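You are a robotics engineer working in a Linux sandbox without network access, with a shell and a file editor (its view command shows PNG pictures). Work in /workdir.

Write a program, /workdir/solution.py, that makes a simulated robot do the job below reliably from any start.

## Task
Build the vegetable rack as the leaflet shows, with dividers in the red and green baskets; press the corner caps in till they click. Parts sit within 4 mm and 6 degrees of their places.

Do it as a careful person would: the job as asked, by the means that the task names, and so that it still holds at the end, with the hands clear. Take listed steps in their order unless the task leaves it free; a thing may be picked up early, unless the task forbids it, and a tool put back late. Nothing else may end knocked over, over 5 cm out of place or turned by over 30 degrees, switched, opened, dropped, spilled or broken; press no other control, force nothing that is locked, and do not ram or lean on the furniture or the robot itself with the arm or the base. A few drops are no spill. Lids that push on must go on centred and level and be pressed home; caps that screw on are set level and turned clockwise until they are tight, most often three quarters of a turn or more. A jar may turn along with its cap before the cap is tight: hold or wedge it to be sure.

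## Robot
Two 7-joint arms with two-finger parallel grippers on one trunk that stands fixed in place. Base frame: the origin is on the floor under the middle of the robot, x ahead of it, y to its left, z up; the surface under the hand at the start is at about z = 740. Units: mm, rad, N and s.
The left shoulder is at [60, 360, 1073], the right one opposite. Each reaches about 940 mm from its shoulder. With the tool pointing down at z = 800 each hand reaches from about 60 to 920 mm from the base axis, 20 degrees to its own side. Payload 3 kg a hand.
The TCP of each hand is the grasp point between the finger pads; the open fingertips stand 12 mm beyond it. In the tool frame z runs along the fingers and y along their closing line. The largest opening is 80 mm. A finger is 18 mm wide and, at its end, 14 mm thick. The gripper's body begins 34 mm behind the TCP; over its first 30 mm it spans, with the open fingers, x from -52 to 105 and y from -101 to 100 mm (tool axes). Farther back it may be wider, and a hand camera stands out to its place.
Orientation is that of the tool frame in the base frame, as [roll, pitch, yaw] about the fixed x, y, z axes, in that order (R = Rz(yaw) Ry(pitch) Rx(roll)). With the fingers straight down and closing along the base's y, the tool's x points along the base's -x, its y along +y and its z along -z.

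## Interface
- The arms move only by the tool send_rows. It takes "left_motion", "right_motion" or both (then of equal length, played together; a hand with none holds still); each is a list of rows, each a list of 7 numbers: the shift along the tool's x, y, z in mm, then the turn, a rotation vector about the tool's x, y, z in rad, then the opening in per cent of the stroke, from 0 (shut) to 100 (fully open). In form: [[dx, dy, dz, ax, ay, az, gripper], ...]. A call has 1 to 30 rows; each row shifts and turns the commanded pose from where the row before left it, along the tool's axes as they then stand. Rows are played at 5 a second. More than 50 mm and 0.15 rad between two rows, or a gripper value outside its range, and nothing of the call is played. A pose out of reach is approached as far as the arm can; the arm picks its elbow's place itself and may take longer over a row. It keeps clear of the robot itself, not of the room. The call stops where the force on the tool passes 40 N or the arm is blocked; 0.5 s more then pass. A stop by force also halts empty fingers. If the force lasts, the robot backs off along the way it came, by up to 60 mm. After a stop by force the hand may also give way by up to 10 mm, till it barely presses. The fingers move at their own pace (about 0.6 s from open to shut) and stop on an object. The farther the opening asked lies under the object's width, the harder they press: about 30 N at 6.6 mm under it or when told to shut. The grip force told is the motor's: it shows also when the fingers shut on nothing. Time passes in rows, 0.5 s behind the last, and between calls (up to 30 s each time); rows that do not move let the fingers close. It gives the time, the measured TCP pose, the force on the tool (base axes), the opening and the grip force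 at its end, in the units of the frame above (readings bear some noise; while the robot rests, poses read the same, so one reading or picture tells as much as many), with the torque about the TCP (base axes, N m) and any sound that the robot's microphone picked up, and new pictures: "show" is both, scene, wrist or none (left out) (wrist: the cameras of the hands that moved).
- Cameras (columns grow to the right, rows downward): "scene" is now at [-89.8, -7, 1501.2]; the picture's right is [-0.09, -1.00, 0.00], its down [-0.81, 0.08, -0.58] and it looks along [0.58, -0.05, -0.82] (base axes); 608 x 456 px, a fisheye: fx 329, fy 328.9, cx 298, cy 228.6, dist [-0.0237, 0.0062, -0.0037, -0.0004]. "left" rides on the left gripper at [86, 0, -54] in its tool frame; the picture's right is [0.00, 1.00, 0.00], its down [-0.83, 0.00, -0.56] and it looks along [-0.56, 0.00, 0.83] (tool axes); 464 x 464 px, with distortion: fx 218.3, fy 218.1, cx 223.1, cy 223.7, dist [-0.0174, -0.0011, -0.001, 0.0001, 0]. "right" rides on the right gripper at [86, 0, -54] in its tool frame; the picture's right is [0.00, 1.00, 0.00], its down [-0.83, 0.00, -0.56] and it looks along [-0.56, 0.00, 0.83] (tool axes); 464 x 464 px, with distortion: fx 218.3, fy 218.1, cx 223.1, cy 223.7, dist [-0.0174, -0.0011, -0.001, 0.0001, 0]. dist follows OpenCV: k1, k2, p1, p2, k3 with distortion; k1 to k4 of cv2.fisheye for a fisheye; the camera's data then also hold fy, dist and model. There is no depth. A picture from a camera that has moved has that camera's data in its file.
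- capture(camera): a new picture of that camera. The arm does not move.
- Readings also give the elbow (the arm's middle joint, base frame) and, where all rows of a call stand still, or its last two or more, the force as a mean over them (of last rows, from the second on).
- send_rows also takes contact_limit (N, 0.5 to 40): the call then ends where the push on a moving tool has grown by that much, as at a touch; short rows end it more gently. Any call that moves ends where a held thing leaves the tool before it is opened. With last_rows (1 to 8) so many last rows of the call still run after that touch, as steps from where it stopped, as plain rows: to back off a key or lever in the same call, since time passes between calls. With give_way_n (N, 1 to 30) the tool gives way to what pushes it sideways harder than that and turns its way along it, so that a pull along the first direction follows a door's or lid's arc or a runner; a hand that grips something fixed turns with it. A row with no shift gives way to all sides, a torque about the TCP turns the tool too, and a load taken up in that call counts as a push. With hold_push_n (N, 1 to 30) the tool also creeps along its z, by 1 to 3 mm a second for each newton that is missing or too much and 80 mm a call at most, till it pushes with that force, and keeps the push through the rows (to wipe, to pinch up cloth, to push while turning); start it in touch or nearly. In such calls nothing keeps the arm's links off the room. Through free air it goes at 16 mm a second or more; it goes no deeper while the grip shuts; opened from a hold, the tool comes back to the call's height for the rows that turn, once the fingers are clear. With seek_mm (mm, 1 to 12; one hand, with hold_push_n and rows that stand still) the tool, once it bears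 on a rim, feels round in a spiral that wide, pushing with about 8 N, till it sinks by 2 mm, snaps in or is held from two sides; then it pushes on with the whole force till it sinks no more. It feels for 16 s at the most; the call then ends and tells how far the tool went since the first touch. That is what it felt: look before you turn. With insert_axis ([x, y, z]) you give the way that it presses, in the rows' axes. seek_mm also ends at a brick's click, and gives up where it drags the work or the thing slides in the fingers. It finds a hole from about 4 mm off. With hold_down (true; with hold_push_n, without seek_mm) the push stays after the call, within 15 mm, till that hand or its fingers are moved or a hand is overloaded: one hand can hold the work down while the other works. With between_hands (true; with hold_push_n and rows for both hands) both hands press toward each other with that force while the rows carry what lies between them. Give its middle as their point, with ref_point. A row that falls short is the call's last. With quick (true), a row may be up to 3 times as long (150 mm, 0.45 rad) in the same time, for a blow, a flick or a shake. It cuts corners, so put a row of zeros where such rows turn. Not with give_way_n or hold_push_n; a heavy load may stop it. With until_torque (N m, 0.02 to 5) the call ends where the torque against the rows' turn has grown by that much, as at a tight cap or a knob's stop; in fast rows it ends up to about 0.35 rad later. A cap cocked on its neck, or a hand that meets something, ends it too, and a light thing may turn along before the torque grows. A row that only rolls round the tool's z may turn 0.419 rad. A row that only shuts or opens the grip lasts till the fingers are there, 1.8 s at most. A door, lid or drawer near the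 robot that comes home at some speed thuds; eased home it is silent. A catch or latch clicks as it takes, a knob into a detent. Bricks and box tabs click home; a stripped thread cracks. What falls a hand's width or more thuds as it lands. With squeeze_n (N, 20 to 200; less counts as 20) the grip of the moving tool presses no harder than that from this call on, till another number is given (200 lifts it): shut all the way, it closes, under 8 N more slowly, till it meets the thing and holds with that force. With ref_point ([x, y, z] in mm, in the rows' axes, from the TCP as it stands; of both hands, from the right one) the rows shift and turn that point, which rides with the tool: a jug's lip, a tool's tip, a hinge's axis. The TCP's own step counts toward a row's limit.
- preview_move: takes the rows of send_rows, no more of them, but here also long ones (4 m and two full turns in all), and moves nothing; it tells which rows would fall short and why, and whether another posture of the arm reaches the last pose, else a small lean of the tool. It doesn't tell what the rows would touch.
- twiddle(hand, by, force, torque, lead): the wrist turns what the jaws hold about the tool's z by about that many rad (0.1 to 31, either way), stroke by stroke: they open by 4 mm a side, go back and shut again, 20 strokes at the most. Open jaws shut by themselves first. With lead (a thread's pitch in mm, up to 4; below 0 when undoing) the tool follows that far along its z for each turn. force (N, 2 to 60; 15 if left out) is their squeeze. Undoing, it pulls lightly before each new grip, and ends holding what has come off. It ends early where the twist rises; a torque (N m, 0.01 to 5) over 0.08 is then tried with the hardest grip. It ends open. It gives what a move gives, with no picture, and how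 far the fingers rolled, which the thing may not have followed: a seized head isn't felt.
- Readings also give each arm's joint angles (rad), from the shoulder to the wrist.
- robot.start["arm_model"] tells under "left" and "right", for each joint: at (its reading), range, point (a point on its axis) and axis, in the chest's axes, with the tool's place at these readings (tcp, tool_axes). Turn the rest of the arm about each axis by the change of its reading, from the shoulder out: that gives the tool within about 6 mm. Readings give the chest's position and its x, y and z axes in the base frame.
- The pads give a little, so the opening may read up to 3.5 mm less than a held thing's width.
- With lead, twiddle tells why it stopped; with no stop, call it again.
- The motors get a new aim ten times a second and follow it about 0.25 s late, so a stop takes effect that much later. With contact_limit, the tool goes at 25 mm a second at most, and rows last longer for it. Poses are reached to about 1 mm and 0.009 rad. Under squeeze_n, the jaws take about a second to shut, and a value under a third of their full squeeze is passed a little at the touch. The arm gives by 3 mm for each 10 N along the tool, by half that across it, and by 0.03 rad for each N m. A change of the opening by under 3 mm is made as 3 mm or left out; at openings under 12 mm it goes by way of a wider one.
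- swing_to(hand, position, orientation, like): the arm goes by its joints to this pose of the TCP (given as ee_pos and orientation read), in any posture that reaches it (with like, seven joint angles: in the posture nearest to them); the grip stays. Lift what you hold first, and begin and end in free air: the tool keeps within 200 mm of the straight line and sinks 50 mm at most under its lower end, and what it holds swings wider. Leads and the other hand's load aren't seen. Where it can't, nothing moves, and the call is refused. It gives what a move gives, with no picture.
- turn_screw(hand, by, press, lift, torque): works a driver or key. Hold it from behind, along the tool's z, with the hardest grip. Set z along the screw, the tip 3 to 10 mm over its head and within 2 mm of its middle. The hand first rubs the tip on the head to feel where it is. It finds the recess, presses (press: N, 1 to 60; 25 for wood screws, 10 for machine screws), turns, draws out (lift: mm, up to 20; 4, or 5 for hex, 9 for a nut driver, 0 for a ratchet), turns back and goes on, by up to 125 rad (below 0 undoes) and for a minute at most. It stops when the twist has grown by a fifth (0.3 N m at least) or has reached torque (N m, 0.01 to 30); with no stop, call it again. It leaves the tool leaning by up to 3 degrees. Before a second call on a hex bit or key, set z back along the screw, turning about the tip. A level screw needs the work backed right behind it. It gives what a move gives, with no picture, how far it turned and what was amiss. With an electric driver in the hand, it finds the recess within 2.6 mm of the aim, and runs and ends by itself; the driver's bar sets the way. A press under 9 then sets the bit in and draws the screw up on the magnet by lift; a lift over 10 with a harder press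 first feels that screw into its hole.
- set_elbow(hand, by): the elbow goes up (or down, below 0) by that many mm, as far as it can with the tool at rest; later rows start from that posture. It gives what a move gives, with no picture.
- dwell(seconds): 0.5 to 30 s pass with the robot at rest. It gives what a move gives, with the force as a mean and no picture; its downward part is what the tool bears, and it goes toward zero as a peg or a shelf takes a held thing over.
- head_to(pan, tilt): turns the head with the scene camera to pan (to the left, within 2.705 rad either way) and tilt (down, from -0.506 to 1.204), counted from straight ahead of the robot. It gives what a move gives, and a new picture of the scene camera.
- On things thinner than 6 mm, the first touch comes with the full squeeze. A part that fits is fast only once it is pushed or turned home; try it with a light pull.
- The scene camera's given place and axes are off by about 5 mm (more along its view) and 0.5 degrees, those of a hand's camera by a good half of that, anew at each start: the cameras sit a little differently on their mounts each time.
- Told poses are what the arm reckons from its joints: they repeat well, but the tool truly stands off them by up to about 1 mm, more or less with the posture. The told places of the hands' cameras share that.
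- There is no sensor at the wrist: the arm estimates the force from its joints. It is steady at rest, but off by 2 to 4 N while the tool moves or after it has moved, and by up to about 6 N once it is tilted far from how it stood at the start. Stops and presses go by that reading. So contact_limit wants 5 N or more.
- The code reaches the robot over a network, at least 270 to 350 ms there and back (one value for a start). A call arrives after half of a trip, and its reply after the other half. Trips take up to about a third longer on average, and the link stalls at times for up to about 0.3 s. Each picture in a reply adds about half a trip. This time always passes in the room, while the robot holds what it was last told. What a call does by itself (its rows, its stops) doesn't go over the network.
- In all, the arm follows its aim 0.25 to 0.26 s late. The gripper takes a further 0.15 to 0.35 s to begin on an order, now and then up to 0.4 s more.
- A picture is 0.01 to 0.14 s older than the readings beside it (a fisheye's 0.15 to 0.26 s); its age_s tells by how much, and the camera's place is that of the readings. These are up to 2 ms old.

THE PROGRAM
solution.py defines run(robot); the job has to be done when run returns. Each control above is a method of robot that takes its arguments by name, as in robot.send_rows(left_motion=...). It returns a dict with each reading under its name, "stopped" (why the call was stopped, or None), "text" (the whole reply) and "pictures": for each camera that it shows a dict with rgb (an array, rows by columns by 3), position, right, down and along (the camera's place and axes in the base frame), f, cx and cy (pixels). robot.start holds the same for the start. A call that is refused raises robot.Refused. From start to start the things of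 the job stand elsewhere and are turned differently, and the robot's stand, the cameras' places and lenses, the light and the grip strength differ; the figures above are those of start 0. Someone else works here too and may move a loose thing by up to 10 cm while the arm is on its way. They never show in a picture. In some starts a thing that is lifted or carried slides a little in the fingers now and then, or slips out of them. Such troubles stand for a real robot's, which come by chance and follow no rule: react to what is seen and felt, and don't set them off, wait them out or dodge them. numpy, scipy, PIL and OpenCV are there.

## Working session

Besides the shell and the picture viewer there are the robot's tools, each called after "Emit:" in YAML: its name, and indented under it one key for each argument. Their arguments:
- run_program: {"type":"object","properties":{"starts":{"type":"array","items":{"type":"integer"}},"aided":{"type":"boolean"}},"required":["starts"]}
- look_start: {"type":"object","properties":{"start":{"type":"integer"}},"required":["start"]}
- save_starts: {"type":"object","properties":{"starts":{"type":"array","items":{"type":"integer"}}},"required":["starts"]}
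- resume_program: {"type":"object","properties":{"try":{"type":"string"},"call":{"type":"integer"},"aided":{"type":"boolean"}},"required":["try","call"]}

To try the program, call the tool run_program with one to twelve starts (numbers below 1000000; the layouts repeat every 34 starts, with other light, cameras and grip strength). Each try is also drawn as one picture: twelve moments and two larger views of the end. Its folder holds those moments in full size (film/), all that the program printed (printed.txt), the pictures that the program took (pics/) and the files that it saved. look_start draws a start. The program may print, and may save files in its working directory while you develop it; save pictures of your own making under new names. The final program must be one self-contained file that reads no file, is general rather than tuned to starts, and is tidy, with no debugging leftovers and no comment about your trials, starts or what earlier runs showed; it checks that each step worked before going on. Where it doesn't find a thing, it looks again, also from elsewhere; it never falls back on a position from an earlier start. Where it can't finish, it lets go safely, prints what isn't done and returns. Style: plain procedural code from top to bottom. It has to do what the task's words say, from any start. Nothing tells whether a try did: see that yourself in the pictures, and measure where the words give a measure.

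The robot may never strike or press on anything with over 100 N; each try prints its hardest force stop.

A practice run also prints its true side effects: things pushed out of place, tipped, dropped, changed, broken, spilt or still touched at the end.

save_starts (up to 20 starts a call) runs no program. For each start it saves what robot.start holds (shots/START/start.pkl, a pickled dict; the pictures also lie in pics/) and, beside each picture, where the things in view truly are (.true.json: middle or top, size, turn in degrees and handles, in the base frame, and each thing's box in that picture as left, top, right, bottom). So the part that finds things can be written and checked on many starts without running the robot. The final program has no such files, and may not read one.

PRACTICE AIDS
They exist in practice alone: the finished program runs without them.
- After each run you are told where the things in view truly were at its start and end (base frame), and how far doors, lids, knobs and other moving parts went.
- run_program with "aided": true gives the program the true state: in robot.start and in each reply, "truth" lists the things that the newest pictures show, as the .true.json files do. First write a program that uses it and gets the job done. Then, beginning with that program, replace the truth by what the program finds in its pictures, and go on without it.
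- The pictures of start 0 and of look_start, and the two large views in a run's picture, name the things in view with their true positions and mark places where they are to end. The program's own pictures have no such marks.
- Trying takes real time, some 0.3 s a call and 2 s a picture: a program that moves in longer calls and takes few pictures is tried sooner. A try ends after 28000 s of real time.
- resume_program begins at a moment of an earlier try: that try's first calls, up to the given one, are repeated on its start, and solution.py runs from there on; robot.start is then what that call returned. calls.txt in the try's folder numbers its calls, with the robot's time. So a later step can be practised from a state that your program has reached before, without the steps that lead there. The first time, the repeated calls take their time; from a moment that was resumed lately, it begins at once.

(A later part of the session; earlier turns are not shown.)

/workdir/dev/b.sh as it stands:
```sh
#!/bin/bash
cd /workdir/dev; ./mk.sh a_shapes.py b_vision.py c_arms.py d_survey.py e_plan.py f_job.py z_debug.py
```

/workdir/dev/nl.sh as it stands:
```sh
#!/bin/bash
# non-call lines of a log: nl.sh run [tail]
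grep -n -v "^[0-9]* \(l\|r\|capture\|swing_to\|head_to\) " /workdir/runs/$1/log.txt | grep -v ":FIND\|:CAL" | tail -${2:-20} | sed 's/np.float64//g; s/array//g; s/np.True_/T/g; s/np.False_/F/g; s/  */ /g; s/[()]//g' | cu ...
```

```bash
cd /workdir/dev; sed -n 200,214p ../runs/023_start138/log.txt | cut -c1-170; cat t34.py; python3 t34.py 3 023_start138:203:0 023_start138:231:0 023_start138:257:0
```

```text
PLAN divider right 48.7 [583.67 -10.81 765.88] [ 500.    -30.49 1020.  ] [-1.45 -0.   -0.    0.25  1.52 -0.38] [-50.   10.5   0. ]
132 l 28  t 344.4 [334.0, 671.3, 1149.9] [-3.14, 0.0, -2.65] F [1.0, -1.5, -0.7] w 79.6 q [-0.26 -0.52 -0.49  2.32 -0.25  1.3  -0.14]
135 r 27  t 352.6 [604.6, -58.5, 822.6] [-3.14, 0.002, -1.187] F [-0.6, 1.6, 0.9] w 79.8 q [ 0.05  0.65  0.47  1.92 -0.44  0.68 -1.17]
136 capture right taken
PRE divider 0.97 [ 0.62  0.63 -0.01] | err [ 0.28 -0.18 -0.13] tilt 90/90
137 r 10 9 t 355.2 [603.5, -57.1, 812.5] [-3.142, -0.002, -1.183] F [-1.1, -0.1, 0.1] w 79.8 q [ 0.07  0.67  0.46  1.91 -0.46  0.67 -1.16] stopped in row 5 (right hand): 
138 r 1  t 356.3 [603.4, -56.6, 817.7] [-3.142, -0.002, -1.183] F [0.3, 0.5, -0.8] w 79.8 q [ 0.06  0.65  0.46  1.92 -0.45  0.68 -1.16]
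139 r 9 11 t 359.0 [603.2, -56.8, 776.3] [3.14, -0.002, -1.175] F [-0.3, 0.7, 1.7] w 79.8 q [ 0.1   0.74  0.42  1.89 -0.5   0.62 -1.14]
140 r 1  t 364.9 [603.2, -56.4, 776.8] [3.136, 0.0, -1.181] F [-0.5, 0.5, 2.6] w 60.1 q [ 0.1   0.74  0.42  1.89 -0.49  0.62 -1.14]
NOTE missed 0.4478440638031994 60.1
HITCH the divider wasn't gripped
141 r 1  t 366.4 [603.2, -56.5, 776.2] [3.136, 0.0, -1.175] F [-0.8, 0.0, 0.6] w 80.0 q [ 0.09  0.74  0.42  1.89 -0.49  0.62 -1.14]
142 r 2  t 367.8 [603.1, -56.7, 825.8] [3.14, -0.002, -1.173] F [-0.3, 0.7, 0.8] w 80.0 q [ 0.05  0.64  0.47  1.92 -0.44  0.69 -1.17]
143 r 22  t 373.1 [529.9, -11.9, 950.7] [3.14, -0.002, 2.705] F [0.7, 1.1, 1.1] w 80.0 q [ 0.41  0.26  0.24  2.06 -0.08  0.83  1.13]
144 capture right taken
from tp import *
import sys
ims=[]
for a in sys.argv[2:]:
    run,line,*k=a.split(':'); run='/workdir/runs/'+run; R=records(run); L=open(run+'/log.txt').read().split('\n')
    ns=[int(l.split()[0]) for l in L[:int(line)] if ' capture ' in l]
    for j in (k or ['1']):
        r=[r for r in R if r['n']==ns[-int(j)]][0]; ims.append(np.array(Image.open(r['file']+'.png').convert('RGB')))
sheet(ims,int(sys.argv[1]))
```

```bash
cd /workdir/dev; python3 t34.py 3 023_start138:204:1 023_start138:232:1 023_start138:258:1; sed -n 205,207p ../runs/023_start138/log.txt | cut -c150-500
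```

```text
 row 5 (right hand): the force on the tool changed by as much as was asked; the commanded pose now lies on the row's line, as far along as the tool go
```

View /workdir/v/a.png

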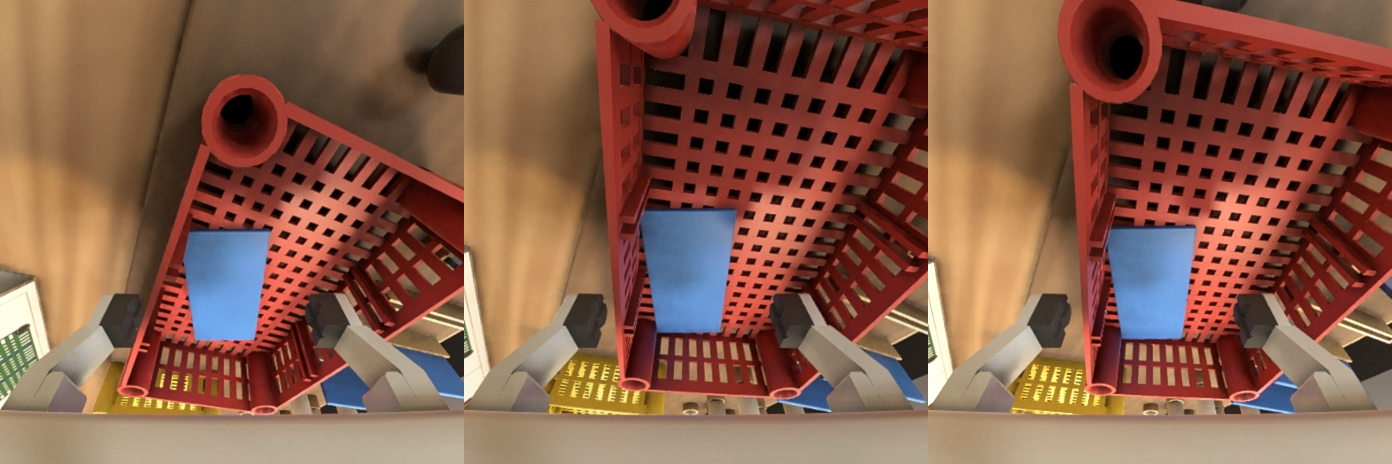

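```bash
cd /workdir/dev; ./b.sh
```

```text
built
```

Emit:
run_program:
  starts: [144,145,146,147,148,149,150,151,152,153,154,202]
  aided: true

```text
start 144: the program ran to its end; ended at 700 s after 290 calls; force stops 0; side effects: none; picture: runs/024_start144/film.png
truly, at the start (base frame, mm): yellow rack basket middle [620.0, 195.0, 777.0], turned -90.0 degrees; green rack basket middle [643.0, -399.0, 777.0], turned -140.0 degrees; rack post middle [485.0, 70.0, 800.0], turned -90.0 degrees; rack post middle [485.0, 135.0, 800.0], turned -90.0 degrees; rack post middle [415.0, 70.0, 800.0], turned -90.0 degrees; rack post middle [415.0, 135.0, 800.0], turned -90.0 degrees; rack post middle [485.0, -230.0, 800.0], turned -90.0 degrees; rack post middle [485.0, -295.0, 800.0], turned -90.0 degrees; rack post middle [415.0, -230.0, 800.0], turned -90.0 degrees; rack post middle [415.0, -295.0, 800.0], turned -90.0 degrees; basket divider middle [450.0, -5.0, 780.0], turned -90.0 degrees; basket divider middle [450.0, -55.0, 780.0], turned -90.0 degrees; basket divider middle [450.0, -105.0, 780.0], turned -90.0 degrees; basket divider middle [450.0, -155.0, 780.0], turned -90.0 degrees; corner cap middle [391.0, 282.0, 765.0], turned -149.0 degrees; corner cap middle [493.0, 250.0, 765.0], turned 108.0 degrees
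truly, at the end (base frame, mm): yellow rack basket middle [620.0, -80.0, 895.0], turned -90.0 degrees; green rack basket middle [621.0, -79.0, 1005.0], turned -90.0 degrees; rack post middle [562.0, 23.0, 840.0], turned -106.0 degrees; rack post middle [679.0, 23.0, 840.0], turned -106.0 degrees; rack post middle [563.0, 24.0, 950.0], turned -105.0 degrees; rack post middle [679.0, 24.0, 950.0], turned -75.0 degrees; rack post middle [562.0, -183.0, 840.0], turned -91.0 degrees; rack post middle [562.0, -182.0, 950.0], turned -90.0 degrees; basket divider middle [621.0, -43.0, 1012.0], turned -90.0 degrees; basket divider middle [620.0, -43.0, 792.0], turned -90.0 degrees; basket divider middle [620.0, -116.0, 792.0], turned -90.0 degrees; basket divider middle [620.0, -115.0, 1012.0], turned -90.0 degrees; corner cap middle [679.0, 24.0, 1032.0], turned -165.0 degrees; corner cap middle [563.0, 24.0, 1032.0], turned 32.0 degrees; corner cap middle [562.0, -182.0, 1032.0], turned 52.0 degrees; corner cap middle [678.0, -182.0, 1032.0], turned -151.0 degrees
The rack is built; 4 clicks were heard.

start 145: the program ran to its end; ended at 714 s after 284 calls; force stops 0; side effects: none; picture: runs/024_start145/film.png
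truly, at the start (base frame, mm): yellow rack basket middle [518.0, 315.0, 777.0], turned -105.0 degrees; green rack basket middle [568.0, -280.0, 777.0], turned 28.0 degrees; rack post middle [385.0, 120.0, 800.0], turned -90.0 degrees; rack post middle [385.0, 185.0, 800.0], turned -90.0 degrees; rack post middle [315.0, 120.0, 800.0], turned -90.0 degrees; rack post middle [315.0, 185.0, 800.0], turned -90.0 degrees; rack post middle [385.0, -180.0, 800.0], turned -90.0 degrees; rack post middle [385.0, -245.0, 800.0], turned -90.0 degrees; rack post middle [315.0, -180.0, 800.0], turned -90.0 degrees; rack post middle [315.0, -245.0, 800.0], turned -90.0 degrees; basket divider middle [350.0, 45.0, 780.0], turned -90.0 degrees; basket divider middle [350.0, -5.0, 780.0], turned -90.0 degrees; basket divider middle [350.0, -55.0, 780.0], turned -90.0 degrees; basket divider middle [350.0, -105.0, 780.0], turned -90.0 degrees; corner cap middle [261.0, 152.0, 753.0], turned 129.0 degrees; corner cap middle [292.0, 288.0, 765.0], turned 37.0 degrees
truly, at the end (base frame, mm): yellow rack basket middle [521.0, -31.0, 895.0], turned -90.0 degrees; green rack basket middle [521.0, -30.0, 1005.0], turned 90.0 degrees; rack post middle [463.0, 73.0, 840.0], turned -90.0 degrees; rack post middle [464.0, 73.0, 950.0], turned -90.0 degrees; rack post middle [462.0, -133.0, 840.0], turned -90.0 degrees; rack post middle [578.0, -134.0, 840.0], turned -90.0 degrees; rack post middle [463.0, -133.0, 950.0], turned -76.0 degrees; rack post middle [579.0, -133.0, 950.0], turned -60.0 degrees; basket divider middle [521.0, 6.0, 1012.0], turned -90.0 degrees; basket divider middle [522.0, 6.0, 792.0], turned -90.0 degrees; basket divider middle [520.0, -67.0, 792.0], turned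 -90.0 degrees; basket divider middle [522.0, -66.0, 1012.0], turned -90.0 degrees; corner cap middle [464.0, 73.0, 1032.0], turned 99.0 degrees; corner cap middle [580.0, 73.0, 1032.0], turned 67.0 degrees; corner cap middle [463.0, -133.0, 1032.0], turned 11.0 degrees; corner cap middle [579.0, -133.0, 1032.0], turned -5.0 degrees
The rack is built; 4 clicks were heard.

start 146: the program ran to its end; ended at 772 s after 306 calls; force stops 0; side effects: none; picture: runs/024_start146/film.png
truly, at the start (base frame, mm): yellow rack basket middle [548.0, 374.0, 777.0], turned 77.0 degrees; green rack basket middle [606.0, -233.0, 777.0], turned 57.0 degrees; rack post middle [385.0, 220.0, 800.0], turned -90.0 degrees; rack post middle [385.0, 285.0, 800.0], turned -90.0 degrees; rack post middle [315.0, 220.0, 800.0], turned -90.0 degrees; rack post middle [315.0, 285.0, 800.0], turned -90.0 degrees; rack post middle [385.0, -80.0, 800.0], turned -90.0 degrees; rack post middle [385.0, -145.0, 800.0], turned -90.0 degrees; rack post middle [315.0, -80.0, 800.0], turned -90.0 degrees; rack post middle [315.0, -145.0, 800.0], turned -90.0 degrees; basket divider middle [350.0, 145.0, 780.0], turned -90.0 degrees; basket divider middle [350.0, 95.0, 780.0], turned -90.0 degrees; basket divider middle [350.0, 45.0, 780.0], turned -90.0 degrees; basket divider middle [350.0, -5.0, 780.0], turned -90.0 degrees; corner cap middle [303.0, 433.0, 765.0], turned 85.0 degrees; corner cap middle [399.0, 408.0, 765.0], turned -78.0 degrees
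truly, at the end (base frame, mm): yellow rack basket middle [521.0, 70.0, 895.0], turned -90.0 degrees; green rack basket middle [521.0, 70.0, 1005.0], turned 90.0 degrees; rack post middle [462.0, 173.0, 840.0], turned -90.0 degrees; rack post middle [578.0, 173.0, 840.0], turned -90.0 degrees; rack post middle [463.0, 173.0, 950.0], turned -90.0 degrees; rack post middle [579.0, 173.0, 950.0], turned -120.0 degrees; rack post middle [462.0, -34.0, 840.0], turned -89.0 degrees; rack post middle [463.0, -33.0, 950.0], turned -75.0 degrees; basket divider middle [521.0, 106.0, 1012.0], turned -90.0 degrees; basket divider middle [520.0, 106.0, 792.0], turned -90.0 degrees; basket divider middle [520.0, 33.0, 792.0], turned -90.0 degrees; basket divider middle [522.0, 34.0, 1012.0], turned -90.0 degrees; corner cap middle [579.0, 174.0, 1032.0], turned 40.0 degrees; corner cap middle [463.0, 173.0, 1032.0], turned 177.0 degrees; corner cap middle [579.0, -32.0, 1032.0], turned 63.0 degrees; corner cap middle [463.0, -33.0, 1032.0], turned -7.0 degrees
Trying again, as the cap wasn't seen where it had been.
The rack is built; 4 clicks were heard.

start 147: the program ran to its end; ended at 740 s after 293 calls; force stops 0; side effects: none; picture: runs/024_start147/film.png
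truly, at the start (base frame, mm): yellow rack basket middle [570.0, 295.0, 777.0], turned -90.0 degrees; green rack basket middle [640.0, -308.0, 777.0], turned -134.0 degrees; rack post middle [435.0, 170.0, 800.0], turned -90.0 degrees; rack post middle [435.0, 235.0, 800.0], turned -90.0 degrees; rack post middle [365.0, 170.0, 800.0], turned -90.0 degrees; rack post middle [365.0, 235.0, 800.0], turned -90.0 degrees; rack post middle [435.0, -130.0, 800.0], turned -90.0 degrees; rack post middle [435.0, -195.0, 800.0], turned -90.0 degrees; rack post middle [365.0, -130.0, 800.0], turned -90.0 degrees; rack post middle [365.0, -195.0, 800.0], turned -90.0 degrees; basket divider middle [400.0, 95.0, 780.0], turned -90.0 degrees; basket divider middle [400.0, 45.0, 780.0], turned -90.0 degrees; basket divider middle [400.0, -5.0, 780.0], turned -90.0 degrees; basket divider middle [400.0, -55.0, 780.0], turned -90.0 degrees; corner cap middle [454.0, 362.0, 765.0], turned -23.0 degrees; corner cap middle [306.0, 67.0, 753.0], turned 37.0 degrees
truly, at the end (base frame, mm): yellow rack basket middle [571.0, 19.0, 895.0], turned -90.0 degrees; green rack basket middle [571.0, 20.0, 1005.0], turned -90.0 degrees; rack post middle [513.0, 123.0, 950.0], turned -90.0 degrees; rack post middle [629.0, 123.0, 950.0], turned -90.0 degrees; rack post middle [513.0, -83.0, 950.0], turned -90.0 degrees; rack post middle [629.0, 122.0, 840.0], turned -59.0 degrees; rack post middle [512.0, -84.0, 840.0], turned -75.0 degrees; rack post middle [513.0, 123.0, 840.0], turned -60.0 degrees; basket divider middle [572.0, 56.0, 1012.0], turned -90.0 degrees; basket divider middle [572.0, 56.0, 792.0], turned -90.0 degrees; basket divider middle [572.0, -16.0, 1012.0], turned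 -90.0 degrees; corner cap middle [513.0, 123.0, 1032.0], turned -110.0 degrees; corner cap middle [629.0, 123.0, 1032.0], turned -11.0 degrees; corner cap middle [630.0, -83.0, 1032.0], turned 104.0 degrees; corner cap middle [514.0, -83.0, 1032.0], turned -138.0 degrees; chai holder middle [430.0, 840.0, 749.0], turned -90.0 degrees
The rack is built; 4 clicks were heard.

start 148: the program ran to its end; ended at 763 s after 318 calls; force stops 0; side effects: none; picture: runs/024_start148/film.png
truly, at the start (base frame, mm): yellow rack basket middle [670.0, 245.0, 777.0], turned -90.0 degrees; green rack basket middle [666.0, -391.0, 777.0], turned -102.0 degrees; rack post middle [535.0, 120.0, 800.0], turned -90.0 degrees; rack post middle [535.0, 185.0, 800.0], turned -90.0 degrees; rack post middle [465.0, 120.0, 800.0], turned -90.0 degrees; rack post middle [465.0, 185.0, 800.0], turned -90.0 degrees; rack post middle [535.0, -180.0, 800.0], turned -90.0 degrees; rack post middle [535.0, -245.0, 800.0], turned -90.0 degrees; rack post middle [465.0, -180.0, 800.0], turned -90.0 degrees; rack post middle [465.0, -245.0, 800.0], turned -90.0 degrees; basket divider middle [500.0, 45.0, 780.0], turned -90.0 degrees; basket divider middle [500.0, -5.0, 780.0], turned -90.0 degrees; basket divider middle [500.0, -55.0, 780.0], turned -90.0 degrees; basket divider middle [500.0, -105.0, 780.0], turned -90.0 degrees; corner cap middle [405.0, 318.0, 753.0], turned 61.0 degrees; corner cap middle [575.0, 82.0, 765.0], turned 179.0 degrees
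truly, at the end (base frame, mm): yellow rack basket middle [672.0, -30.0, 895.0], turned -90.0 degrees; green rack basket middle [672.0, -30.0, 1005.0], turned -90.0 degrees; rack post middle [613.0, 73.0, 840.0], turned -89.0 degrees; rack post middle [729.0, 73.0, 840.0], turned -75.0 degrees; rack post middle [614.0, 73.0, 950.0], turned -90.0 degrees; rack post middle [614.0, -134.0, 950.0], turned -90.0 degrees; rack post middle [730.0, 73.0, 950.0], turned -105.0 degrees; rack post middle [614.0, -133.0, 840.0], turned -90.0 degrees; basket divider middle [671.0, 6.0, 1012.0], turned -90.0 degrees; basket divider middle [673.0, -67.0, 1012.0], turned -90.0 degrees; corner cap middle [730.0, 72.0, 1032.0], turned 59.0 degrees; corner cap middle [614.0, -133.0, 1032.0], turned 73.0 degrees; corner cap middle [730.0, -134.0, 1032.0], turned 95.0 degrees; corner cap middle [614.0, 73.0, 1032.0], turned 129.0 degrees
Trying again, as the right arm stopped: stopped in row 4 (right hand): the held thing left the tool; the commanded pose is now the measured one.
The rack is built; 4 clicks were heard.

start 149: the program ran to its end; ended at 666 s after 279 calls; force stops 0; side effects: none; picture: runs/024_start149/film.png
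truly, at the start (base frame, mm): yellow rack basket middle [620.0, 345.0, 777.0], turned -90.0 degrees; green rack basket middle [698.0, -223.0, 777.0], turned 72.0 degrees; rack post middle [485.0, 220.0, 800.0], turned -90.0 degrees; rack post middle [485.0, 285.0, 800.0], turned -90.0 degrees; rack post middle [415.0, 220.0, 800.0], turned -90.0 degrees; rack post middle [415.0, 285.0, 800.0], turned -90.0 degrees; rack post middle [485.0, -80.0, 800.0], turned -90.0 degrees; rack post middle [485.0, -145.0, 800.0], turned -90.0 degrees; rack post middle [415.0, -80.0, 800.0], turned -90.0 degrees; rack post middle [415.0, -145.0, 800.0], turned -90.0 degrees; basket divider middle [450.0, 145.0, 780.0], turned -90.0 degrees; basket divider middle [450.0, 95.0, 780.0], turned -90.0 degrees; basket divider middle [450.0, 45.0, 780.0], turned -90.0 degrees; basket divider middle [450.0, -5.0, 780.0], turned -90.0 degrees; corner cap middle [355.0, 376.0, 753.0], turned 130.0 degrees; corner cap middle [449.0, 425.0, 765.0], turned -140.0 degrees
truly, at the end (base frame, mm): yellow rack basket middle [623.0, 69.0, 895.0], turned -91.0 degrees; green rack basket middle [624.0, 69.0, 1005.0], turned 90.0 degrees; rack post middle [566.0, 173.0, 840.0], turned -90.0 degrees; rack post middle [682.0, 172.0, 840.0], turned -105.0 degrees; rack post middle [567.0, 173.0, 950.0], turned -90.0 degrees; rack post middle [682.0, 172.0, 950.0], turned -105.0 degrees; rack post middle [564.0, -33.0, 840.0], turned -76.0 degrees; rack post middle [565.0, -33.0, 950.0], turned -77.0 degrees; basket divider middle [625.0, 106.0, 1012.0], turned -90.0 degrees; basket divider middle [624.0, 106.0, 792.0], turned -90.0 degrees; basket divider middle [625.0, 33.0, 1012.0], turned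 -91.0 degrees; corner cap middle [683.0, 172.0, 1032.0], turned 99.0 degrees; corner cap middle [567.0, 173.0, 1032.0], turned 115.0 degrees; corner cap middle [565.0, -33.0, 1032.0], turned 126.0 degrees; corner cap middle [681.0, -34.0, 1032.0], turned -108.0 degrees
The rack is built; 4 clicks were heard.

start 150: the program ran to its end; ended at 695 s after 290 calls; force stops 0; side effects: none; picture: runs/024_start150/film.png
truly, at the start (base frame, mm): yellow rack basket middle [595.0, 357.0, 777.0], turned -83.0 degrees; green rack basket middle [607.0, -312.0, 777.0], turned 58.0 degrees; rack post middle [435.0, 170.0, 800.0], turned -90.0 degrees; rack post middle [435.0, 235.0, 800.0], turned -90.0 degrees; rack post middle [365.0, 170.0, 800.0], turned -90.0 degrees; rack post middle [365.0, 235.0, 800.0], turned -90.0 degrees; rack post middle [435.0, -130.0, 800.0], turned -90.0 degrees; rack post middle [435.0, -195.0, 800.0], turned -90.0 degrees; rack post middle [365.0, -130.0, 800.0], turned -90.0 degrees; rack post middle [365.0, -195.0, 800.0], turned -90.0 degrees; basket divider middle [400.0, 95.0, 780.0], turned -90.0 degrees; basket divider middle [400.0, 45.0, 780.0], turned -90.0 degrees; basket divider middle [400.0, -5.0, 780.0], turned -90.0 degrees; basket divider middle [400.0, -55.0, 780.0], turned -90.0 degrees; corner cap middle [340.0, 275.0, 765.0], turned 174.0 degrees; corner cap middle [305.0, 322.0, 753.0], turned -131.0 degrees
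truly, at the end (base frame, mm): yellow rack basket middle [572.0, 19.0, 895.0], turned -90.0 degrees; green rack basket middle [572.0, 19.0, 1005.0], turned 90.0 degrees; rack post middle [630.0, 121.0, 840.0], turned -91.0 degrees; rack post middle [514.0, 122.0, 950.0], turned -91.0 degrees; rack post middle [630.0, 122.0, 950.0], turned -75.0 degrees; rack post middle [513.0, 122.0, 840.0], turned -91.0 degrees; rack post middle [513.0, -84.0, 840.0], turned -90.0 degrees; rack post middle [513.0, -84.0, 950.0], turned -90.0 degrees; basket divider middle [571.0, 55.0, 1012.0], turned -90.0 degrees; basket divider middle [572.0, -18.0, 792.0], turned -90.0 degrees; basket divider middle [573.0, -17.0, 1012.0], turned -90.0 degrees; corner cap middle [630.0, -84.0, 1032.0], turned 129.0 degrees; corner cap middle [630.0, 122.0, 1032.0], turned -116.0 degrees; corner cap middle [514.0, 122.0, 1032.0], turned -75.0 degrees; corner cap middle [514.0, -84.0, 1032.0], turned 71.0 degrees; chai holder middle [430.0, 840.0, 749.0], turned -90.0 degrees
The rack is built; 4 clicks were heard.

start 151: the program ran to its end; ended at 923 s after 336 calls; force stops 0; side effects: none; picture: runs/024_start151/film.png
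truly, at the start (base frame, mm): yellow rack basket middle [670.0, 245.0, 777.0], turned -90.0 degrees; green rack basket middle [718.0, -282.0, 777.0], turned -164.0 degrees; rack post middle [535.0, 120.0, 800.0], turned -90.0 degrees; rack post middle [535.0, 185.0, 800.0], turned -90.0 degrees; rack post middle [465.0, 120.0, 800.0], turned -90.0 degrees; rack post middle [465.0, 185.0, 800.0], turned -90.0 degrees; rack post middle [535.0, -180.0, 800.0], turned -90.0 degrees; rack post middle [535.0, -245.0, 800.0], turned -90.0 degrees; rack post middle [465.0, -180.0, 800.0], turned -90.0 degrees; rack post middle [465.0, -245.0, 800.0], turned -90.0 degrees; basket divider middle [500.0, 45.0, 780.0], turned -90.0 degrees; basket divider middle [500.0, -5.0, 780.0], turned -90.0 degrees; basket divider middle [500.0, -55.0, 780.0], turned -90.0 degrees; basket divider middle [500.0, -105.0, 780.0], turned -90.0 degrees; corner cap middle [422.0, 155.0, 765.0], turned 116.0 degrees; corner cap middle [770.0, 121.0, 753.0], turned 68.0 degrees
truly, at the end (base frame, mm): yellow rack basket middle [671.0, -29.0, 895.0], turned -90.0 degrees; green rack basket middle [671.0, -29.0, 1005.0], turned -90.0 degrees; rack post middle [613.0, 74.0, 840.0], turned -90.0 degrees; rack post middle [729.0, 74.0, 840.0], turned -90.0 degrees; rack post middle [613.0, 74.0, 950.0], turned -75.0 degrees; rack post middle [730.0, 74.0, 950.0], turned -90.0 degrees; rack post middle [613.0, -132.0, 950.0], turned -75.0 degrees; rack post middle [613.0, -132.0, 840.0], turned -90.0 degrees; basket divider middle [671.0, 7.0, 1012.0], turned -90.0 degrees; basket divider middle [671.0, 7.0, 792.0], turned -90.0 degrees; basket divider middle [671.0, -65.0, 1012.0], turned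 -90.0 degrees; corner cap middle [613.0, 74.0, 1032.0], turned 11.0 degrees; corner cap middle [614.0, -132.0, 1032.0], turned -128.0 degrees; corner cap middle [730.0, -132.0, 1032.0], turned -156.0 degrees; corner cap middle [578.0, -196.0, 765.0], turned 158.0 degrees
Trying again, as the right arm stopped: stopped in row 23 (right hand): the held thing left the tool; the commanded pose is now the measured one.
Trying again, as the cap needs a new grip.
Trying again, as the left arm stopped: out of reach.
Trying again, as the left arm stopped: out of reach.
Trying again, as the left arm stopped: out of reach.
Trying again, as the left arm stopped: out of reach.
Trying again, as the left arm stopped: out of reach.
Stopped, as a step keeps going wrong. Not done: caps on the green basket.

start 152: the program ran to its end; ended at 748 s after 317 calls; force stops 0; side effects: none; picture: runs/024_start152/film.png
truly, at the start (base frame, mm): yellow rack basket middle [520.0, 295.0, 777.0], turned -90.0 degrees; green rack basket middle [526.0, -306.0, 777.0], turned 88.0 degrees; rack post middle [385.0, 170.0, 800.0], turned -90.0 degrees; rack post middle [385.0, 235.0, 800.0], turned -90.0 degrees; rack post middle [315.0, 170.0, 800.0], turned -90.0 degrees; rack post middle [315.0, 235.0, 800.0], turned -90.0 degrees; rack post middle [385.0, -130.0, 800.0], turned -90.0 degrees; rack post middle [385.0, -195.0, 800.0], turned -90.0 degrees; rack post middle [315.0, -130.0, 800.0], turned -90.0 degrees; rack post middle [315.0, -195.0, 800.0], turned -90.0 degrees; basket divider middle [350.0, 95.0, 780.0], turned -90.0 degrees; basket divider middle [350.0, 45.0, 780.0], turned -90.0 degrees; basket divider middle [350.0, -5.0, 780.0], turned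 -90.0 degrees; basket divider middle [350.0, -55.0, 780.0], turned -90.0 degrees; corner cap middle [397.0, 354.0, 765.0], turned 135.0 degrees; corner cap middle [256.0, 321.0, 753.0], turned 21.0 degrees
truly, at the end (base frame, mm): yellow rack basket middle [519.0, 21.0, 895.0], turned -91.0 degrees; green rack basket middle [520.0, 22.0, 1005.0], turned 89.0 degrees; rack post middle [463.0, 125.0, 840.0], turned -91.0 degrees; rack post middle [579.0, 123.0, 840.0], turned -90.0 degrees; rack post middle [463.0, 125.0, 950.0], turned -104.0 degrees; rack post middle [579.0, 123.0, 950.0], turned -126.0 degrees; rack post middle [460.0, -81.0, 840.0], turned -94.0 degrees; rack post middle [460.0, -81.0, 950.0], turned -79.0 degrees; basket divider middle [520.0, 57.0, 1012.0], turned -91.0 degrees; basket divider middle [519.0, 57.0, 792.0], turned -91.0 degrees; basket divider middle [520.0, -15.0, 1012.0], turned -91.0 degrees; corner cap middle [463.0, 125.0, 1032.0], turned 44.0 degrees; corner cap middle [579.0, 124.0, 1032.0], turned -55.0 degrees; corner cap middle [577.0, -82.0, 1032.0], turned 144.0 degrees; corner cap middle [461.0, -81.0, 1032.0], turned 156.0 degrees; enamel tumbler middle [545.0, 735.0, 778.0], turned -90.0 degrees
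The rack is built; 4 clicks were heard.

start 153: the program ran to its end; ended at 681 s after 279 calls; force stops 0; side effects: none; picture: runs/024_start153/film.png
truly, at the start (base frame, mm): yellow rack basket middle [520.0, 245.0, 777.0], turned -90.0 degrees; green rack basket middle [540.0, -391.0, 777.0], turned 100.0 degrees; rack post middle [385.0, 120.0, 800.0], turned -90.0 degrees; rack post middle [385.0, 185.0, 800.0], turned -90.0 degrees; rack post middle [315.0, 120.0, 800.0], turned -90.0 degrees; rack post middle [315.0, 185.0, 800.0], turned -90.0 degrees; rack post middle [385.0, -180.0, 800.0], turned -90.0 degrees; rack post middle [385.0, -245.0, 800.0], turned -90.0 degrees; rack post middle [315.0, -180.0, 800.0], turned -90.0 degrees; rack post middle [315.0, -245.0, 800.0], turned -90.0 degrees; basket divider middle [350.0, 45.0, 780.0], turned -90.0 degrees; basket divider middle [350.0, -5.0, 780.0], turned -90.0 degrees; basket divider middle [350.0, -55.0, 780.0], turned -90.0 degrees; basket divider middle [350.0, -105.0, 780.0], turned -90.0 degrees; corner cap middle [398.0, 286.0, 765.0], turned -104.0 degrees; corner cap middle [253.0, 140.0, 753.0], turned 131.0 degrees
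truly, at the end (base frame, mm): yellow rack basket middle [521.0, -30.0, 895.0], turned -90.0 degrees; green rack basket middle [521.0, -29.0, 1005.0], turned 90.0 degrees; rack post middle [462.0, 73.0, 840.0], turned -90.0 degrees; rack post middle [578.0, 73.0, 840.0], turned -90.0 degrees; rack post middle [463.0, 73.0, 950.0], turned -90.0 degrees; rack post middle [579.0, 74.0, 950.0], turned -104.0 degrees; rack post middle [463.0, -133.0, 840.0], turned -90.0 degrees; rack post middle [463.0, -133.0, 950.0], turned -76.0 degrees; basket divider middle [521.0, -65.0, 1012.0], turned -90.0 degrees; basket divider middle [521.0, 6.0, 792.0], turned -90.0 degrees; basket divider middle [520.0, -66.0, 792.0], turned -90.0 degrees; basket divider middle [522.0, 7.0, 1012.0], turned -90.0 degrees; corner cap middle [463.0, 74.0, 1032.0], turned 165.0 degrees; corner cap middle [579.0, 74.0, 1032.0], turned 161.0 degrees; corner cap middle [464.0, -132.0, 1032.0], turned -159.0 degrees; corner cap middle [580.0, -132.0, 1032.0], turned -144.0 degrees
The rack is built; 4 clicks were heard.

start 154: the program ran to its end; ended at 675 s after 279 calls; force stops 0; side effects: none; picture: runs/024_start154/film.png
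truly, at the start (base frame, mm): yellow rack basket middle [566.0, 322.0, 777.0], turned -93.0 degrees; green rack basket middle [563.0, -372.0, 777.0], turned -135.0 degrees; rack post middle [385.0, 120.0, 800.0], turned -90.0 degrees; rack post middle [385.0, 185.0, 800.0], turned -90.0 degrees; rack post middle [315.0, 120.0, 800.0], turned -90.0 degrees; rack post middle [315.0, 185.0, 800.0], turned -90.0 degrees; rack post middle [385.0, -180.0, 800.0], turned -90.0 degrees; rack post middle [385.0, -245.0, 800.0], turned -90.0 degrees; rack post middle [315.0, -180.0, 800.0], turned -90.0 degrees; rack post middle [315.0, -245.0, 800.0], turned -90.0 degrees; basket divider middle [350.0, 45.0, 780.0], turned -90.0 degrees; basket divider middle [350.0, -5.0, 780.0], turned -90.0 degrees; basket divider middle [350.0, -55.0, 780.0], turned -90.0 degrees; basket divider middle [350.0, -105.0, 780.0], turned -90.0 degrees; corner cap middle [566.0, 152.0, 765.0], turned 118.0 degrees; corner cap middle [316.0, 295.0, 765.0], turned -96.0 degrees
truly, at the end (base frame, mm): yellow rack basket middle [521.0, -30.0, 895.0], turned -90.0 degrees; green rack basket middle [521.0, -30.0, 1005.0], turned -90.0 degrees; rack post middle [463.0, 73.0, 840.0], turned -90.0 degrees; rack post middle [579.0, 73.0, 840.0], turned -90.0 degrees; rack post middle [463.0, 73.0, 950.0], turned -90.0 degrees; rack post middle [579.0, 73.0, 950.0], turned -104.0 degrees; rack post middle [463.0, -133.0, 840.0], turned -89.0 degrees; rack post middle [462.0, -133.0, 950.0], turned -75.0 degrees; basket divider middle [521.0, 6.0, 1012.0], turned -90.0 degrees; basket divider middle [520.0, -66.0, 792.0], turned -90.0 degrees; basket divider middle [520.0, -67.0, 1012.0],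 turned -90.0 degrees; corner cap middle [580.0, 73.0, 1032.0], turned 149.0 degrees; corner cap middle [464.0, 73.0, 1032.0], turned 160.0 degrees; corner cap middle [462.0, -133.0, 1032.0], turned 174.0 degrees; corner cap middle [578.0, -133.0, 1032.0], turned -79.0 degrees; chai holder middle [380.0, 790.0, 749.0], turned -90.0 degrees
The rack is built; 4 clicks were heard.

start 202: the program ran to its end; ended at 769 s after 315 calls; force stops 0; side effects: none; picture: runs/024_start202/film.png
truly, at the start (base frame, mm): yellow rack basket middle [570.0, 345.0, 777.0], turned -90.0 degrees; green rack basket middle [632.0, -219.0, 777.0], turned 153.0 degrees; rack post middle [435.0, 220.0, 800.0], turned -90.0 degrees; rack post middle [435.0, 285.0, 800.0], turned -90.0 degrees; rack post middle [365.0, 220.0, 800.0], turned -90.0 degrees; rack post middle [365.0, 285.0, 800.0], turned -90.0 degrees; rack post middle [435.0, -80.0, 800.0], turned -90.0 degrees; rack post middle [435.0, -145.0, 800.0], turned -90.0 degrees; rack post middle [365.0, -80.0, 800.0], turned -90.0 degrees; rack post middle [365.0, -145.0, 800.0], turned -90.0 degrees; basket divider middle [400.0, 145.0, 780.0], turned -90.0 degrees; basket divider middle [400.0, 95.0, 780.0], turned -90.0 degrees; basket divider middle [400.0, 45.0, 780.0], turned -90.0 degrees; basket divider middle [400.0, -5.0, 780.0], turned -90.0 degrees; corner cap middle [395.0, 415.0, 765.0], turned 105.0 degrees; corner cap middle [447.0, 391.0, 765.0], turned -14.0 degrees
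truly, at the end (base frame, mm): yellow rack basket middle [570.0, 69.0, 895.0], turned -90.0 degrees; green rack basket middle [570.0, 70.0, 1005.0], turned -90.0 degrees; rack post middle [512.0, 172.0, 950.0], turned -90.0 degrees; rack post middle [628.0, 173.0, 950.0], turned -104.0 degrees; rack post middle [512.0, -34.0, 950.0], turned -105.0 degrees; rack post middle [628.0, 173.0, 840.0], turned -60.0 degrees; rack post middle [512.0, 173.0, 840.0], turned -60.0 degrees; rack post middle [512.0, -34.0, 840.0], turned -89.0 degrees; basket divider middle [569.0, 106.0, 1012.0], turned -90.0 degrees; basket divider middle [569.0, 105.0, 792.0], turned -90.0 degrees; basket divider middle [571.0, 33.0, 792.0], turned -90.0 degrees; basket divider middle [570.0, 33.0, 1012.0], turned -90.0 degrees; corner cap middle [628.0, 173.0, 1032.0], turned 59.0 degrees; corner cap middle [512.0, 172.0, 1032.0], turned -119.0 degrees; corner cap middle [513.0, -34.0, 1032.0], turned -98.0 degrees; corner cap middle [629.0, -33.0, 1032.0], turned 103.0 degrees
Trying again, as the right arm stopped: stopped in row 4 (right hand): the held thing left the tool; the commanded pose is now the measured one.
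The rack is built; 4 clicks were heard.
```

```bash
cd /workdir/dev; ./nl.sh 024_start151 42 210; grep -n "out of reach" ../runs/024_start151/log.txt | head -4 | cut -c1-420; grep -n "HITCH" -B3 -A12 ../runs/024_start151/log.txt | grep -A12 -m1 "held thing" | cut -c1-150 | head -20
```

```text
366:PLAN cap left 3.5 [422.07 154.63 763.87] [ 614.12 73.12 1030. ] [ 0.25 -0. -0. -1.62 0. 0. ] [-0. 0. 14.]
370:PRE cap 0.81 [ 0.08 -0.15 -0.07] | err [ 0.15 -0.52 0.3 ] tilt 0/0
375:HELD cap 0.91 [-0.26 -0.52 -0.81] [-0. 0.01 -0. ] | err [-0.66 -0.17 -0.49] tilt 1/1
376:RACK green 0.88 [-0.41 1.05 0.09] 0.0 | err [-0.65 -0.04 0.09] tilt 0/0
379:DOWN cap False True -0.2
381:PUSH -0.4 3
385:HOME cap 0.86 [ 0.23 -0.4 0.27] [0. 0. 0.] | err [ 0.24 0.04 -0.23] tilt 0/0
386:PLAN cap right 8.8 [ 461.79 -387.57 763.89] [ 729.69 73.76 1030. ] [-0.33 -0.1 0.28 -2.56 -0.16 -0.25] [ 0.57 0.15 16.12]
390:PRE cap 0.8 [ 0.08 0.04 -0.04] | err [-152.13 -255.52 -266.65] tilt 0/0
394:HITCH the right arm stopped: stopped in row 23 right hand: the held thing left the tool; the commanded pose is now the measured one
403:NOTE rack 0.74 [ 0.28 -1.63 -0.42] | err [ 0.63 -1.69 -0.43] tilt 0/0
410:NOTE search cap [ 682.12 -129.49 975. ] [0.82, [ 643.24, -196.79, 762.93], 0.47, T, 0.75, [ 636.41, -198.56, 766.61], -0.82, T, 0.74, [ 636.58, -198.6 , 764.22], -0.81, T]
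417:NOTE search cap [ 643.24 -196.79 762.93] [0.81, [ 643.29, -196.42, 762.87], 0.47, T, 0.77, [ 643.41, -196.4 , 761.56], 0.45, T, 0.77, [ 643.4 , -196.41, 761.57], 0.45, T]
418:NOTE found cap 0.81 [ 643.29 -196.42 762.87] 0.47 | err [ 27.96 -64.42 -268.43] tilt 62/0
419:PLAN cap left inf [ 643.29 -196.42 762.87] [ 729.65 72.31 1030. ] [-2.37 -0.29 0.3 -1.17 -1.38 -0.59] [-1.99 0. 11.83]
420:PLAN cap left inf [ 643.29 -196.42 762.87] [465.14 184.95 767.5 ] [-2.37 -0.29 0.3 0.41 0.6 -1.38] [-1.99 0. 11.83]
421:PLAN cap left inf [ 643.29 -196.42 762.87] [ 420. -30.67 1020. ] [-2.39 -1.41 1.5 -1.12 1.41 0.68] [ 0. 0. -14.]
422:NOTE sweep right -40.9 [-0.97 -0.26 0. ] [ 687.68 -189.93 768.5 ] [-0.11 0.42 -0.9 ]
433:NOTE rack 0.74 [ 0.15 -0.19 -0.56] | err [ 0.78 -1.89 -0.56] tilt 0/0
440:NOTE search cap [ 575.67 -214.54 752. ] [0.85, [ 577.37, -199.76, 764.32], -0.0, T, 0.71, [ 580.41, -194.17, 768.53], -0.99, T, 0.71, [ 580.23, -194.73, 768.2 ], -0.99, T]
441:NOTE found cap 0.85 [ 577.37 -199.76 764.32] -0.0 | err [ -36.08 -66.37 -267.68] tilt 90/0
442:PLAN cap left inf [ 577.37 -199.76 764.32] [ 729.81 72.12 1030. ] [ 2.01 -0.06 -0.03 -1.17 -1.38 -0.59] [-1.99 0. 11.83]
443:PLAN cap left inf [ 577.37 -199.76 764.32] [465.14 184.95 767.5 ] [ 2.01 -0.06 -0.03 0.41 0.6 -1.38] [-1.99 0. 11.83]
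444:PLAN cap left inf [ 577.37 -199.76 764.32] [ 420. -30.86 1020. ] [ 2.04 1.4 0.71 -1.12 1.41 0.68] [ 0. 0. -14.]
445:NOTE sweep left -44.0 [-0. -1. 0.] [ 577.37 -170.69 767.94] [ 0. 0.3 -0.96]
449:PLAN cap left inf [ 577.37 -199.76 764.32] [ 729.81 72.12 1030. ] [ 2.01 -0.06 -0.03 -1.17 -1.38 -0.59] [-1.99 0. 11.83]
450:PLAN cap left inf [ 577.37 -199.76 764.32] [465.14 184.95 767.5 ] [ 2.01 -0.06 -0.03 0.41 0.6 -1.38] [-1.99 0. 11.83]
451:PLAN cap left inf [ 577.37 -199.76 764.32] [ 420. -30.86 1020. ] [ 2.04 1.4 0.71 -1.12 1.41 0.68] [ 0. 0. -14.]
452:NOTE sweep left -44.0 [-0. -1. 0.] [ 577.37 -170.69 767.94] [ 0. 0.3 -0.96]
454:PLAN cap left inf [ 577.37 -199.76 764.32] [ 729.81 72.12 1030. ] [ 2.01 -0.06 -0.03 -1.17 -1.38 -0.59] [-1.99 0. 11.83]
455:PLAN cap left inf [ 577.37 -199.76 764.32] [465.14 184.95 767.5 ] [ 2.01 -0.06 -0.03 0.41 0.6 -1.38] [-1.99 0. 11.83]
456:PLAN cap left inf [ 577.37 -199.76 764.32] [ 420. -30.86 1020. ] [ 2.04 1.4 0.71 -1.12 1.41 0.68] [ 0. 0. -14.]
457:NOTE sweep left -44.0 [-0. -1. 0.] [ 577.37 -170.69 767.94] [ 0. 0.3 -0.96]
459:PLAN cap left inf [ 577.37 -199.76 764.32] [ 729.81 72.12 1030. ] [ 2.01 -0.06 -0.03 -1.17 -1.38 -0.59] [-1.99 0. 11.83]
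460:PLAN cap left inf [ 577.37 -199.76 764.32] [465.14 184.95 767.5 ] [ 2.01 -0.06 -0.03 0.41 0.6 -1.38] [-1.99 0. 11.83]
461:PLAN cap left inf [ 577.37 -199.76 764.32] [ 420. -30.86 1020. ] [ 2.04 1.4 0.71 -1.12 1.41 0.68] [ 0. 0. -14.]
462:NOTE sweep left -44.0 [-0. -1. 0.] [ 577.37 -170.69 767.94] [ 0. 0.3 -0.96]
464:PLAN cap left inf [ 577.37 -199.76 764.32] [ 729.81 72.12 1030. ] [ 2.01 -0.06 -0.03 -1.17 -1.38 -0.59] [-1.99 0. 11.83]
465:PLAN cap left inf [ 577.37 -199.76 764.32] [465.14 184.95 767.5 ] [ 2.01 -0.06 -0.03 0.41 0.6 -1.38] [-1.99 0. 11.83]
466:PLAN cap left inf [ 577.37 -199.76 764.32] [ 420. -30.86 1020. ] [ 2.04 1.4 0.71 -1.12 1.41 0.68] [ 0. 0. -14.]
467:NOTE sweep left -44.0 [-0. -1. 0.] [ 577.37 -170.69 767.94] [ 0. 0.3 -0.96]
471:cpu 256.840343125 real 1306.0829720497131
448:330 l 13  t 874.8 [598.9, -127.0, 1079.1] [3.135, -0.29, 1.649] F [1.8, -1.0, -1.1] w 0.0 q [ 0.82  1.03 -0.09  0.41 -0.12  1.92 -0.76] left hand out of reach, approached as far as the arm can: row 5 (row 5: the arm is stretched; short by 13.0 mm and 0.017 rad)
453:331 l 16  t 884.7 [595.0, -130.6, 1080.5] [3.136, -0.29, 1.642] F [1.3, -0.6, -1.5] w 0.0 q [ 0.83  1.02 -0.09  0.43 -0.12  1.91 -0.76] left hand out of reach, approached as far as the arm can: row 3 (row 3: the arm is stretched; short by 7.0 mm and 0.017 rad)
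458:332 l 16  t 894.8 [591.1, -134.5, 1079.9] [3.138, -0.293, 1.633] F [2.7, -1.0, -1.0] w 0.0 q [ 0.84  1.01 -0.1   0.44 -0.12  1.9  -0.76] left hand out of reach, approached as far as the arm can: row 3 (row 3: the arm is stretched; short by 6.0 mm and 0.0 rad)
463:333 l 16  t 904.6 [588.7, -137.4, 1081.1] [3.137, -0.292, 1.625] F [1.9, -1.8, -0.1] w 0.0 q [ 0.85  1.   -0.11  0.46 -0.12  1.9  -0.76] left hand out of reach, approached as far as the arm can: row 3 (row 3: the arm is stretched; short by 6.0 mm and 0.0 rad)
393-291 r 30  t 749.0 [682.7, -131.3, 1108.0] [-3.109, -0.15, -0.991] F [0.2, 1.0, 1.2] w 0.0 q [-0.43  0.49  1.02  1.57 -0.58  1.31 -1.47] heard: thu
394:HITCH the right arm stopped: stopped in row 23 (right hand): the held thing left the tool; the commanded pose is now the measured one
395-292 r 1  t 750.4 [682.6, -130.8, 1108.1] [-3.109, -0.15, -0.993] F [-0.7, 1.2, 1.0] w 37.1 q [-0.42  0.49  1.02  1.57 -0.58  1.31 -1.46]
396-293 r 2  t 751.6 [682.3, -130.8, 1157.9] [-3.106, -0.15, -0.993] F [0.1, 0.2, 0.4] w 37.1 q [-0.4   0.47  1.02  1.46 -0.55  1.41 -1.5 ]
397-294 r 22  t 756.9 [632.0, -8.4, 1170.4] [-3.14, 0.003, 2.637] F [0.7, -2.0, -0.1] w 79.9 q [ 0.07  0.44  0.64  1.29 -0.27  1.49  1.2 ]
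398-295 capture right taken
399-296 r 8  t 760.0 [631.7, -49.8, 1169.4] [3.142, -0.004, -2.643] F [0.8, -0.5, 1.0] w 79.9 q [-0.14  0.39  0.81  1.41 -0.29  1.46  0.16]
400-297 capture right taken
401-298 r 8  t 763.0 [667.7, -74.3, 1170.4] [3.14, 0.005, -1.641] F [-2.1, -1.2, 1.0] w 79.9 q [-0.23  0.54  0.94  1.29 -0.42  1.52 -0.84]
402-299 capture right taken
403-NOTE rack 0.74 [ 0.28 -1.63 -0.42] | err [ 0.63 -1.69 -0.43] tilt 0/0
404-300 r 16  t 769.7 [645.9, -102.1, 1149.3] [3.138, 0.003, 2.494] F [0.4, -0.4, 0.3] w 79.9 q [-0.13  0.3   0.64  1.53 -0.19  1.36  1.18]
405-301 capture right taken
```

```bash
cd /workdir/dev; cat tp.py t17.py t47.py
```

```text
from tl import *
for f in ('c_arms.py','d_survey.py','e_plan.py','f_job.py'): exec(open('/workdir/dev/'+f).read())
log=lambda *a: None
def load(run):
    S=pickle.load(open(run+'/survey.pkl','rb')); S['fixtures']=S['fixtures'].astype(np.float32); S.update(failed=dict(left=[],right=[]),busy=None,waiting=None,allowance=0)
    S.setdefault('holders',[dict(p) for p in S['parts'] if p['kind'] in HOLDERS])
    for p in S['parts']: p.setdefault('searched',False)
    return S
def why(cell,hand,kind,T,headroom,n=6,how=None):
    how=how or HANDLING[kind]; maps=clearances(relief(cell))
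    poses=np.array([T@t@g for t in how['turns'] for g,_ in how['grips']])
    _,b,_,roll,*lean=about_shoulder(hand,poses).T; tilt=np.hypot(*lean)
    st=np.maximum(*[abs(stretch(hand,shifted(poses,r*Z))-468) for r in(0,headroom)])
    ok=(tilt<1.6)&(abs(roll+.8)<2.7)&(abs(poses[:,2,1])<how['slant'])
    f=carried(poses,finger_cloud(how['opening']))
    V=np.column_stack([st-244,underside(kind,T)+1-f[...,2].min(1),rise_needed(maps[0][0][0],f),rise_needed(maps[1][0][0],carried(poses,HAND_CLOUD)),rise_needed(maps[2][0][0],forearm_points(hand,poses))])
    order=np.argsort(np.maximum(V,0).sum(1)+1000*~ok+tilt)
    for i in order[:n]: print(hand,ok[i],'turn',i//len(how['grips']),'grip',i%len(how['grips']),'roll %.2f'%roll[i],'lean',np.array(lean)[:,i],'strain/floor/fing/hand/arm',V[i].round(1))
def showmap(cell):
    h=relief(cell); im=cv2.applyColorMap(np.clip((h-740)/300*255,0,255).astype(np.uint8),cv2.COLORMAP_JET)[::-1,::-1,::-1]
    return np.ascontiguousarray(im)
def events(run,tag,kind):
    """(log line, record) of each tagged look"""
    R={r['n']:r for r in records(run)}; n=None; out=[]
    for l in open(run+'/log.txt'):
        w=l.split()
        if w and w[0].isdigit() and w[1]=='capture': n=int(w[0])
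        if w[:2]==[tag,kind]: out.append((l.strip(),R[n]))
    return out
from tp import *
import sys,tp
def transfer(cell,parts,seats,liking=no_liking):
    if not(parts and seats): return False
    k=parts[0]['kind']; how=HANDLING[k]; p=best_plan(cell,parts,seats,liking,how); h=p['hand']; cell['busy']=h
    if not np.isfinite(p['cost']): print(' INF',k,end=''); return False
    A,B=tool_poses(p); a=about_shoulder(h,np.array([A,B]))
    st=stretch(h,np.array(carrying_way(cell,p,A,B))).max()
    c=p['cost']-liking(p['part'],p['seat'])
    print(f" {k[0]}{h[0]}{c:.0f}"+(f"z{abs(p['grip'][2,3]):.0f}" if k!='cap' and abs(p['grip'][2,3])!=dict(post=19,divider=7).get(k,24) else '')+(f"/{np.hypot(*a[0,4:]):.2f}" if np.hypot(*a[0,4:])>.2 else '')+(f"!{st:.0f}" if st>700 else ''),end='')
    p['part']['pose']=seat_pose(p['seat'])@p['turn'];p['part']['fitted']=p['seat']['filled']=p['seat']['base']['kind'] is not None
    return True
tp.transfer=transfer
for run in sys.argv[1:]:
    cell=load(run); print(run[-8:],end='')
    for kind,carrier in STEPS: print(' |',end=''); do_step(cell,kind,carrier)
    print()
# offline: random lying posts / flat dividers -> does the job get planned to the end?
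from tp import *
import sys,tp
class Swept(Exception): pass
def transfer(cell,parts,seats,liking=no_liking):
    if not(parts and seats): return False
    k=parts[0]['kind']; how=HANDLING[k]; p=best_plan(cell,parts,seats,liking,how); h=p['hand']; cell['busy']=h
    if not np.isfinite(p['cost']): print('.',end=''); return False
    c=p['cost']-liking(p['part'],p['seat']); a=about_shoulder(h,np.array(tool_poses(p)))
    if p['part']['searched']: print(f" *{h[0]}{c:.0f}"+('R' if p['seat']['base']['kind'] is None else '')+f"/{np.hypot(*a[0,4:]):.1f}/{np.hypot(*a[1,4:]):.1f}",end='')
    else: print(' '+k[0],end='')
    p['part']['pose']=seat_pose(p['seat'])@p['turn'];p['part']['fitted']=p['seat']['filled']=p['seat']['base']['kind'] is not None
    if p['part']['searched'] and p['part']['fitted']: raise Swept
    return True
tp.transfer=transfer
def make_room(*a): print(' SWEEP',end=''); raise Swept
tp.make_room=make_room; tp.log=lambda *a:0
rng=np.random.default_rng(int(sys.argv[2]))
for trial in range(int(sys.argv[3])):
    cell=load(sys.argv[1]); red=parts_of(cell,'red')[0]
    ds=sorted(parts_of(cell,'divider'),key=lambda p:abs(p['pose'][1,3]-red['pose'][1,3]))
    for d,s in zip(ds,seats_on(red,'divider')): d['pose']=seat_pose(s); d['fitted']=True
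    P=parts_of(cell,'post')[rng.integers(8)]; h=padded(relief(cell,P),0)
    while True:
        T=pose([*(P['pose'][:2,3]+rng.normal(size=2)*55),763],rng.uniform(0,np.pi)*Z)@pose(turn=np.pi/2*Y)
        if h[map_cells(apply(T,SHAPES['post']['cloud']))].max()<755: break
    P['pose']=T; P['searched']=True; print((T[:2,3]-red['pose'][:2,3]).round(),T[:2,2].round(1),end=' ')
    try:
        for kind,carrier in STEPS[1:4]: do_step(cell,kind,carrier)
    except Swept: pass
    except Failure: print(' FAIL',end='')
    print(flush=True)
```

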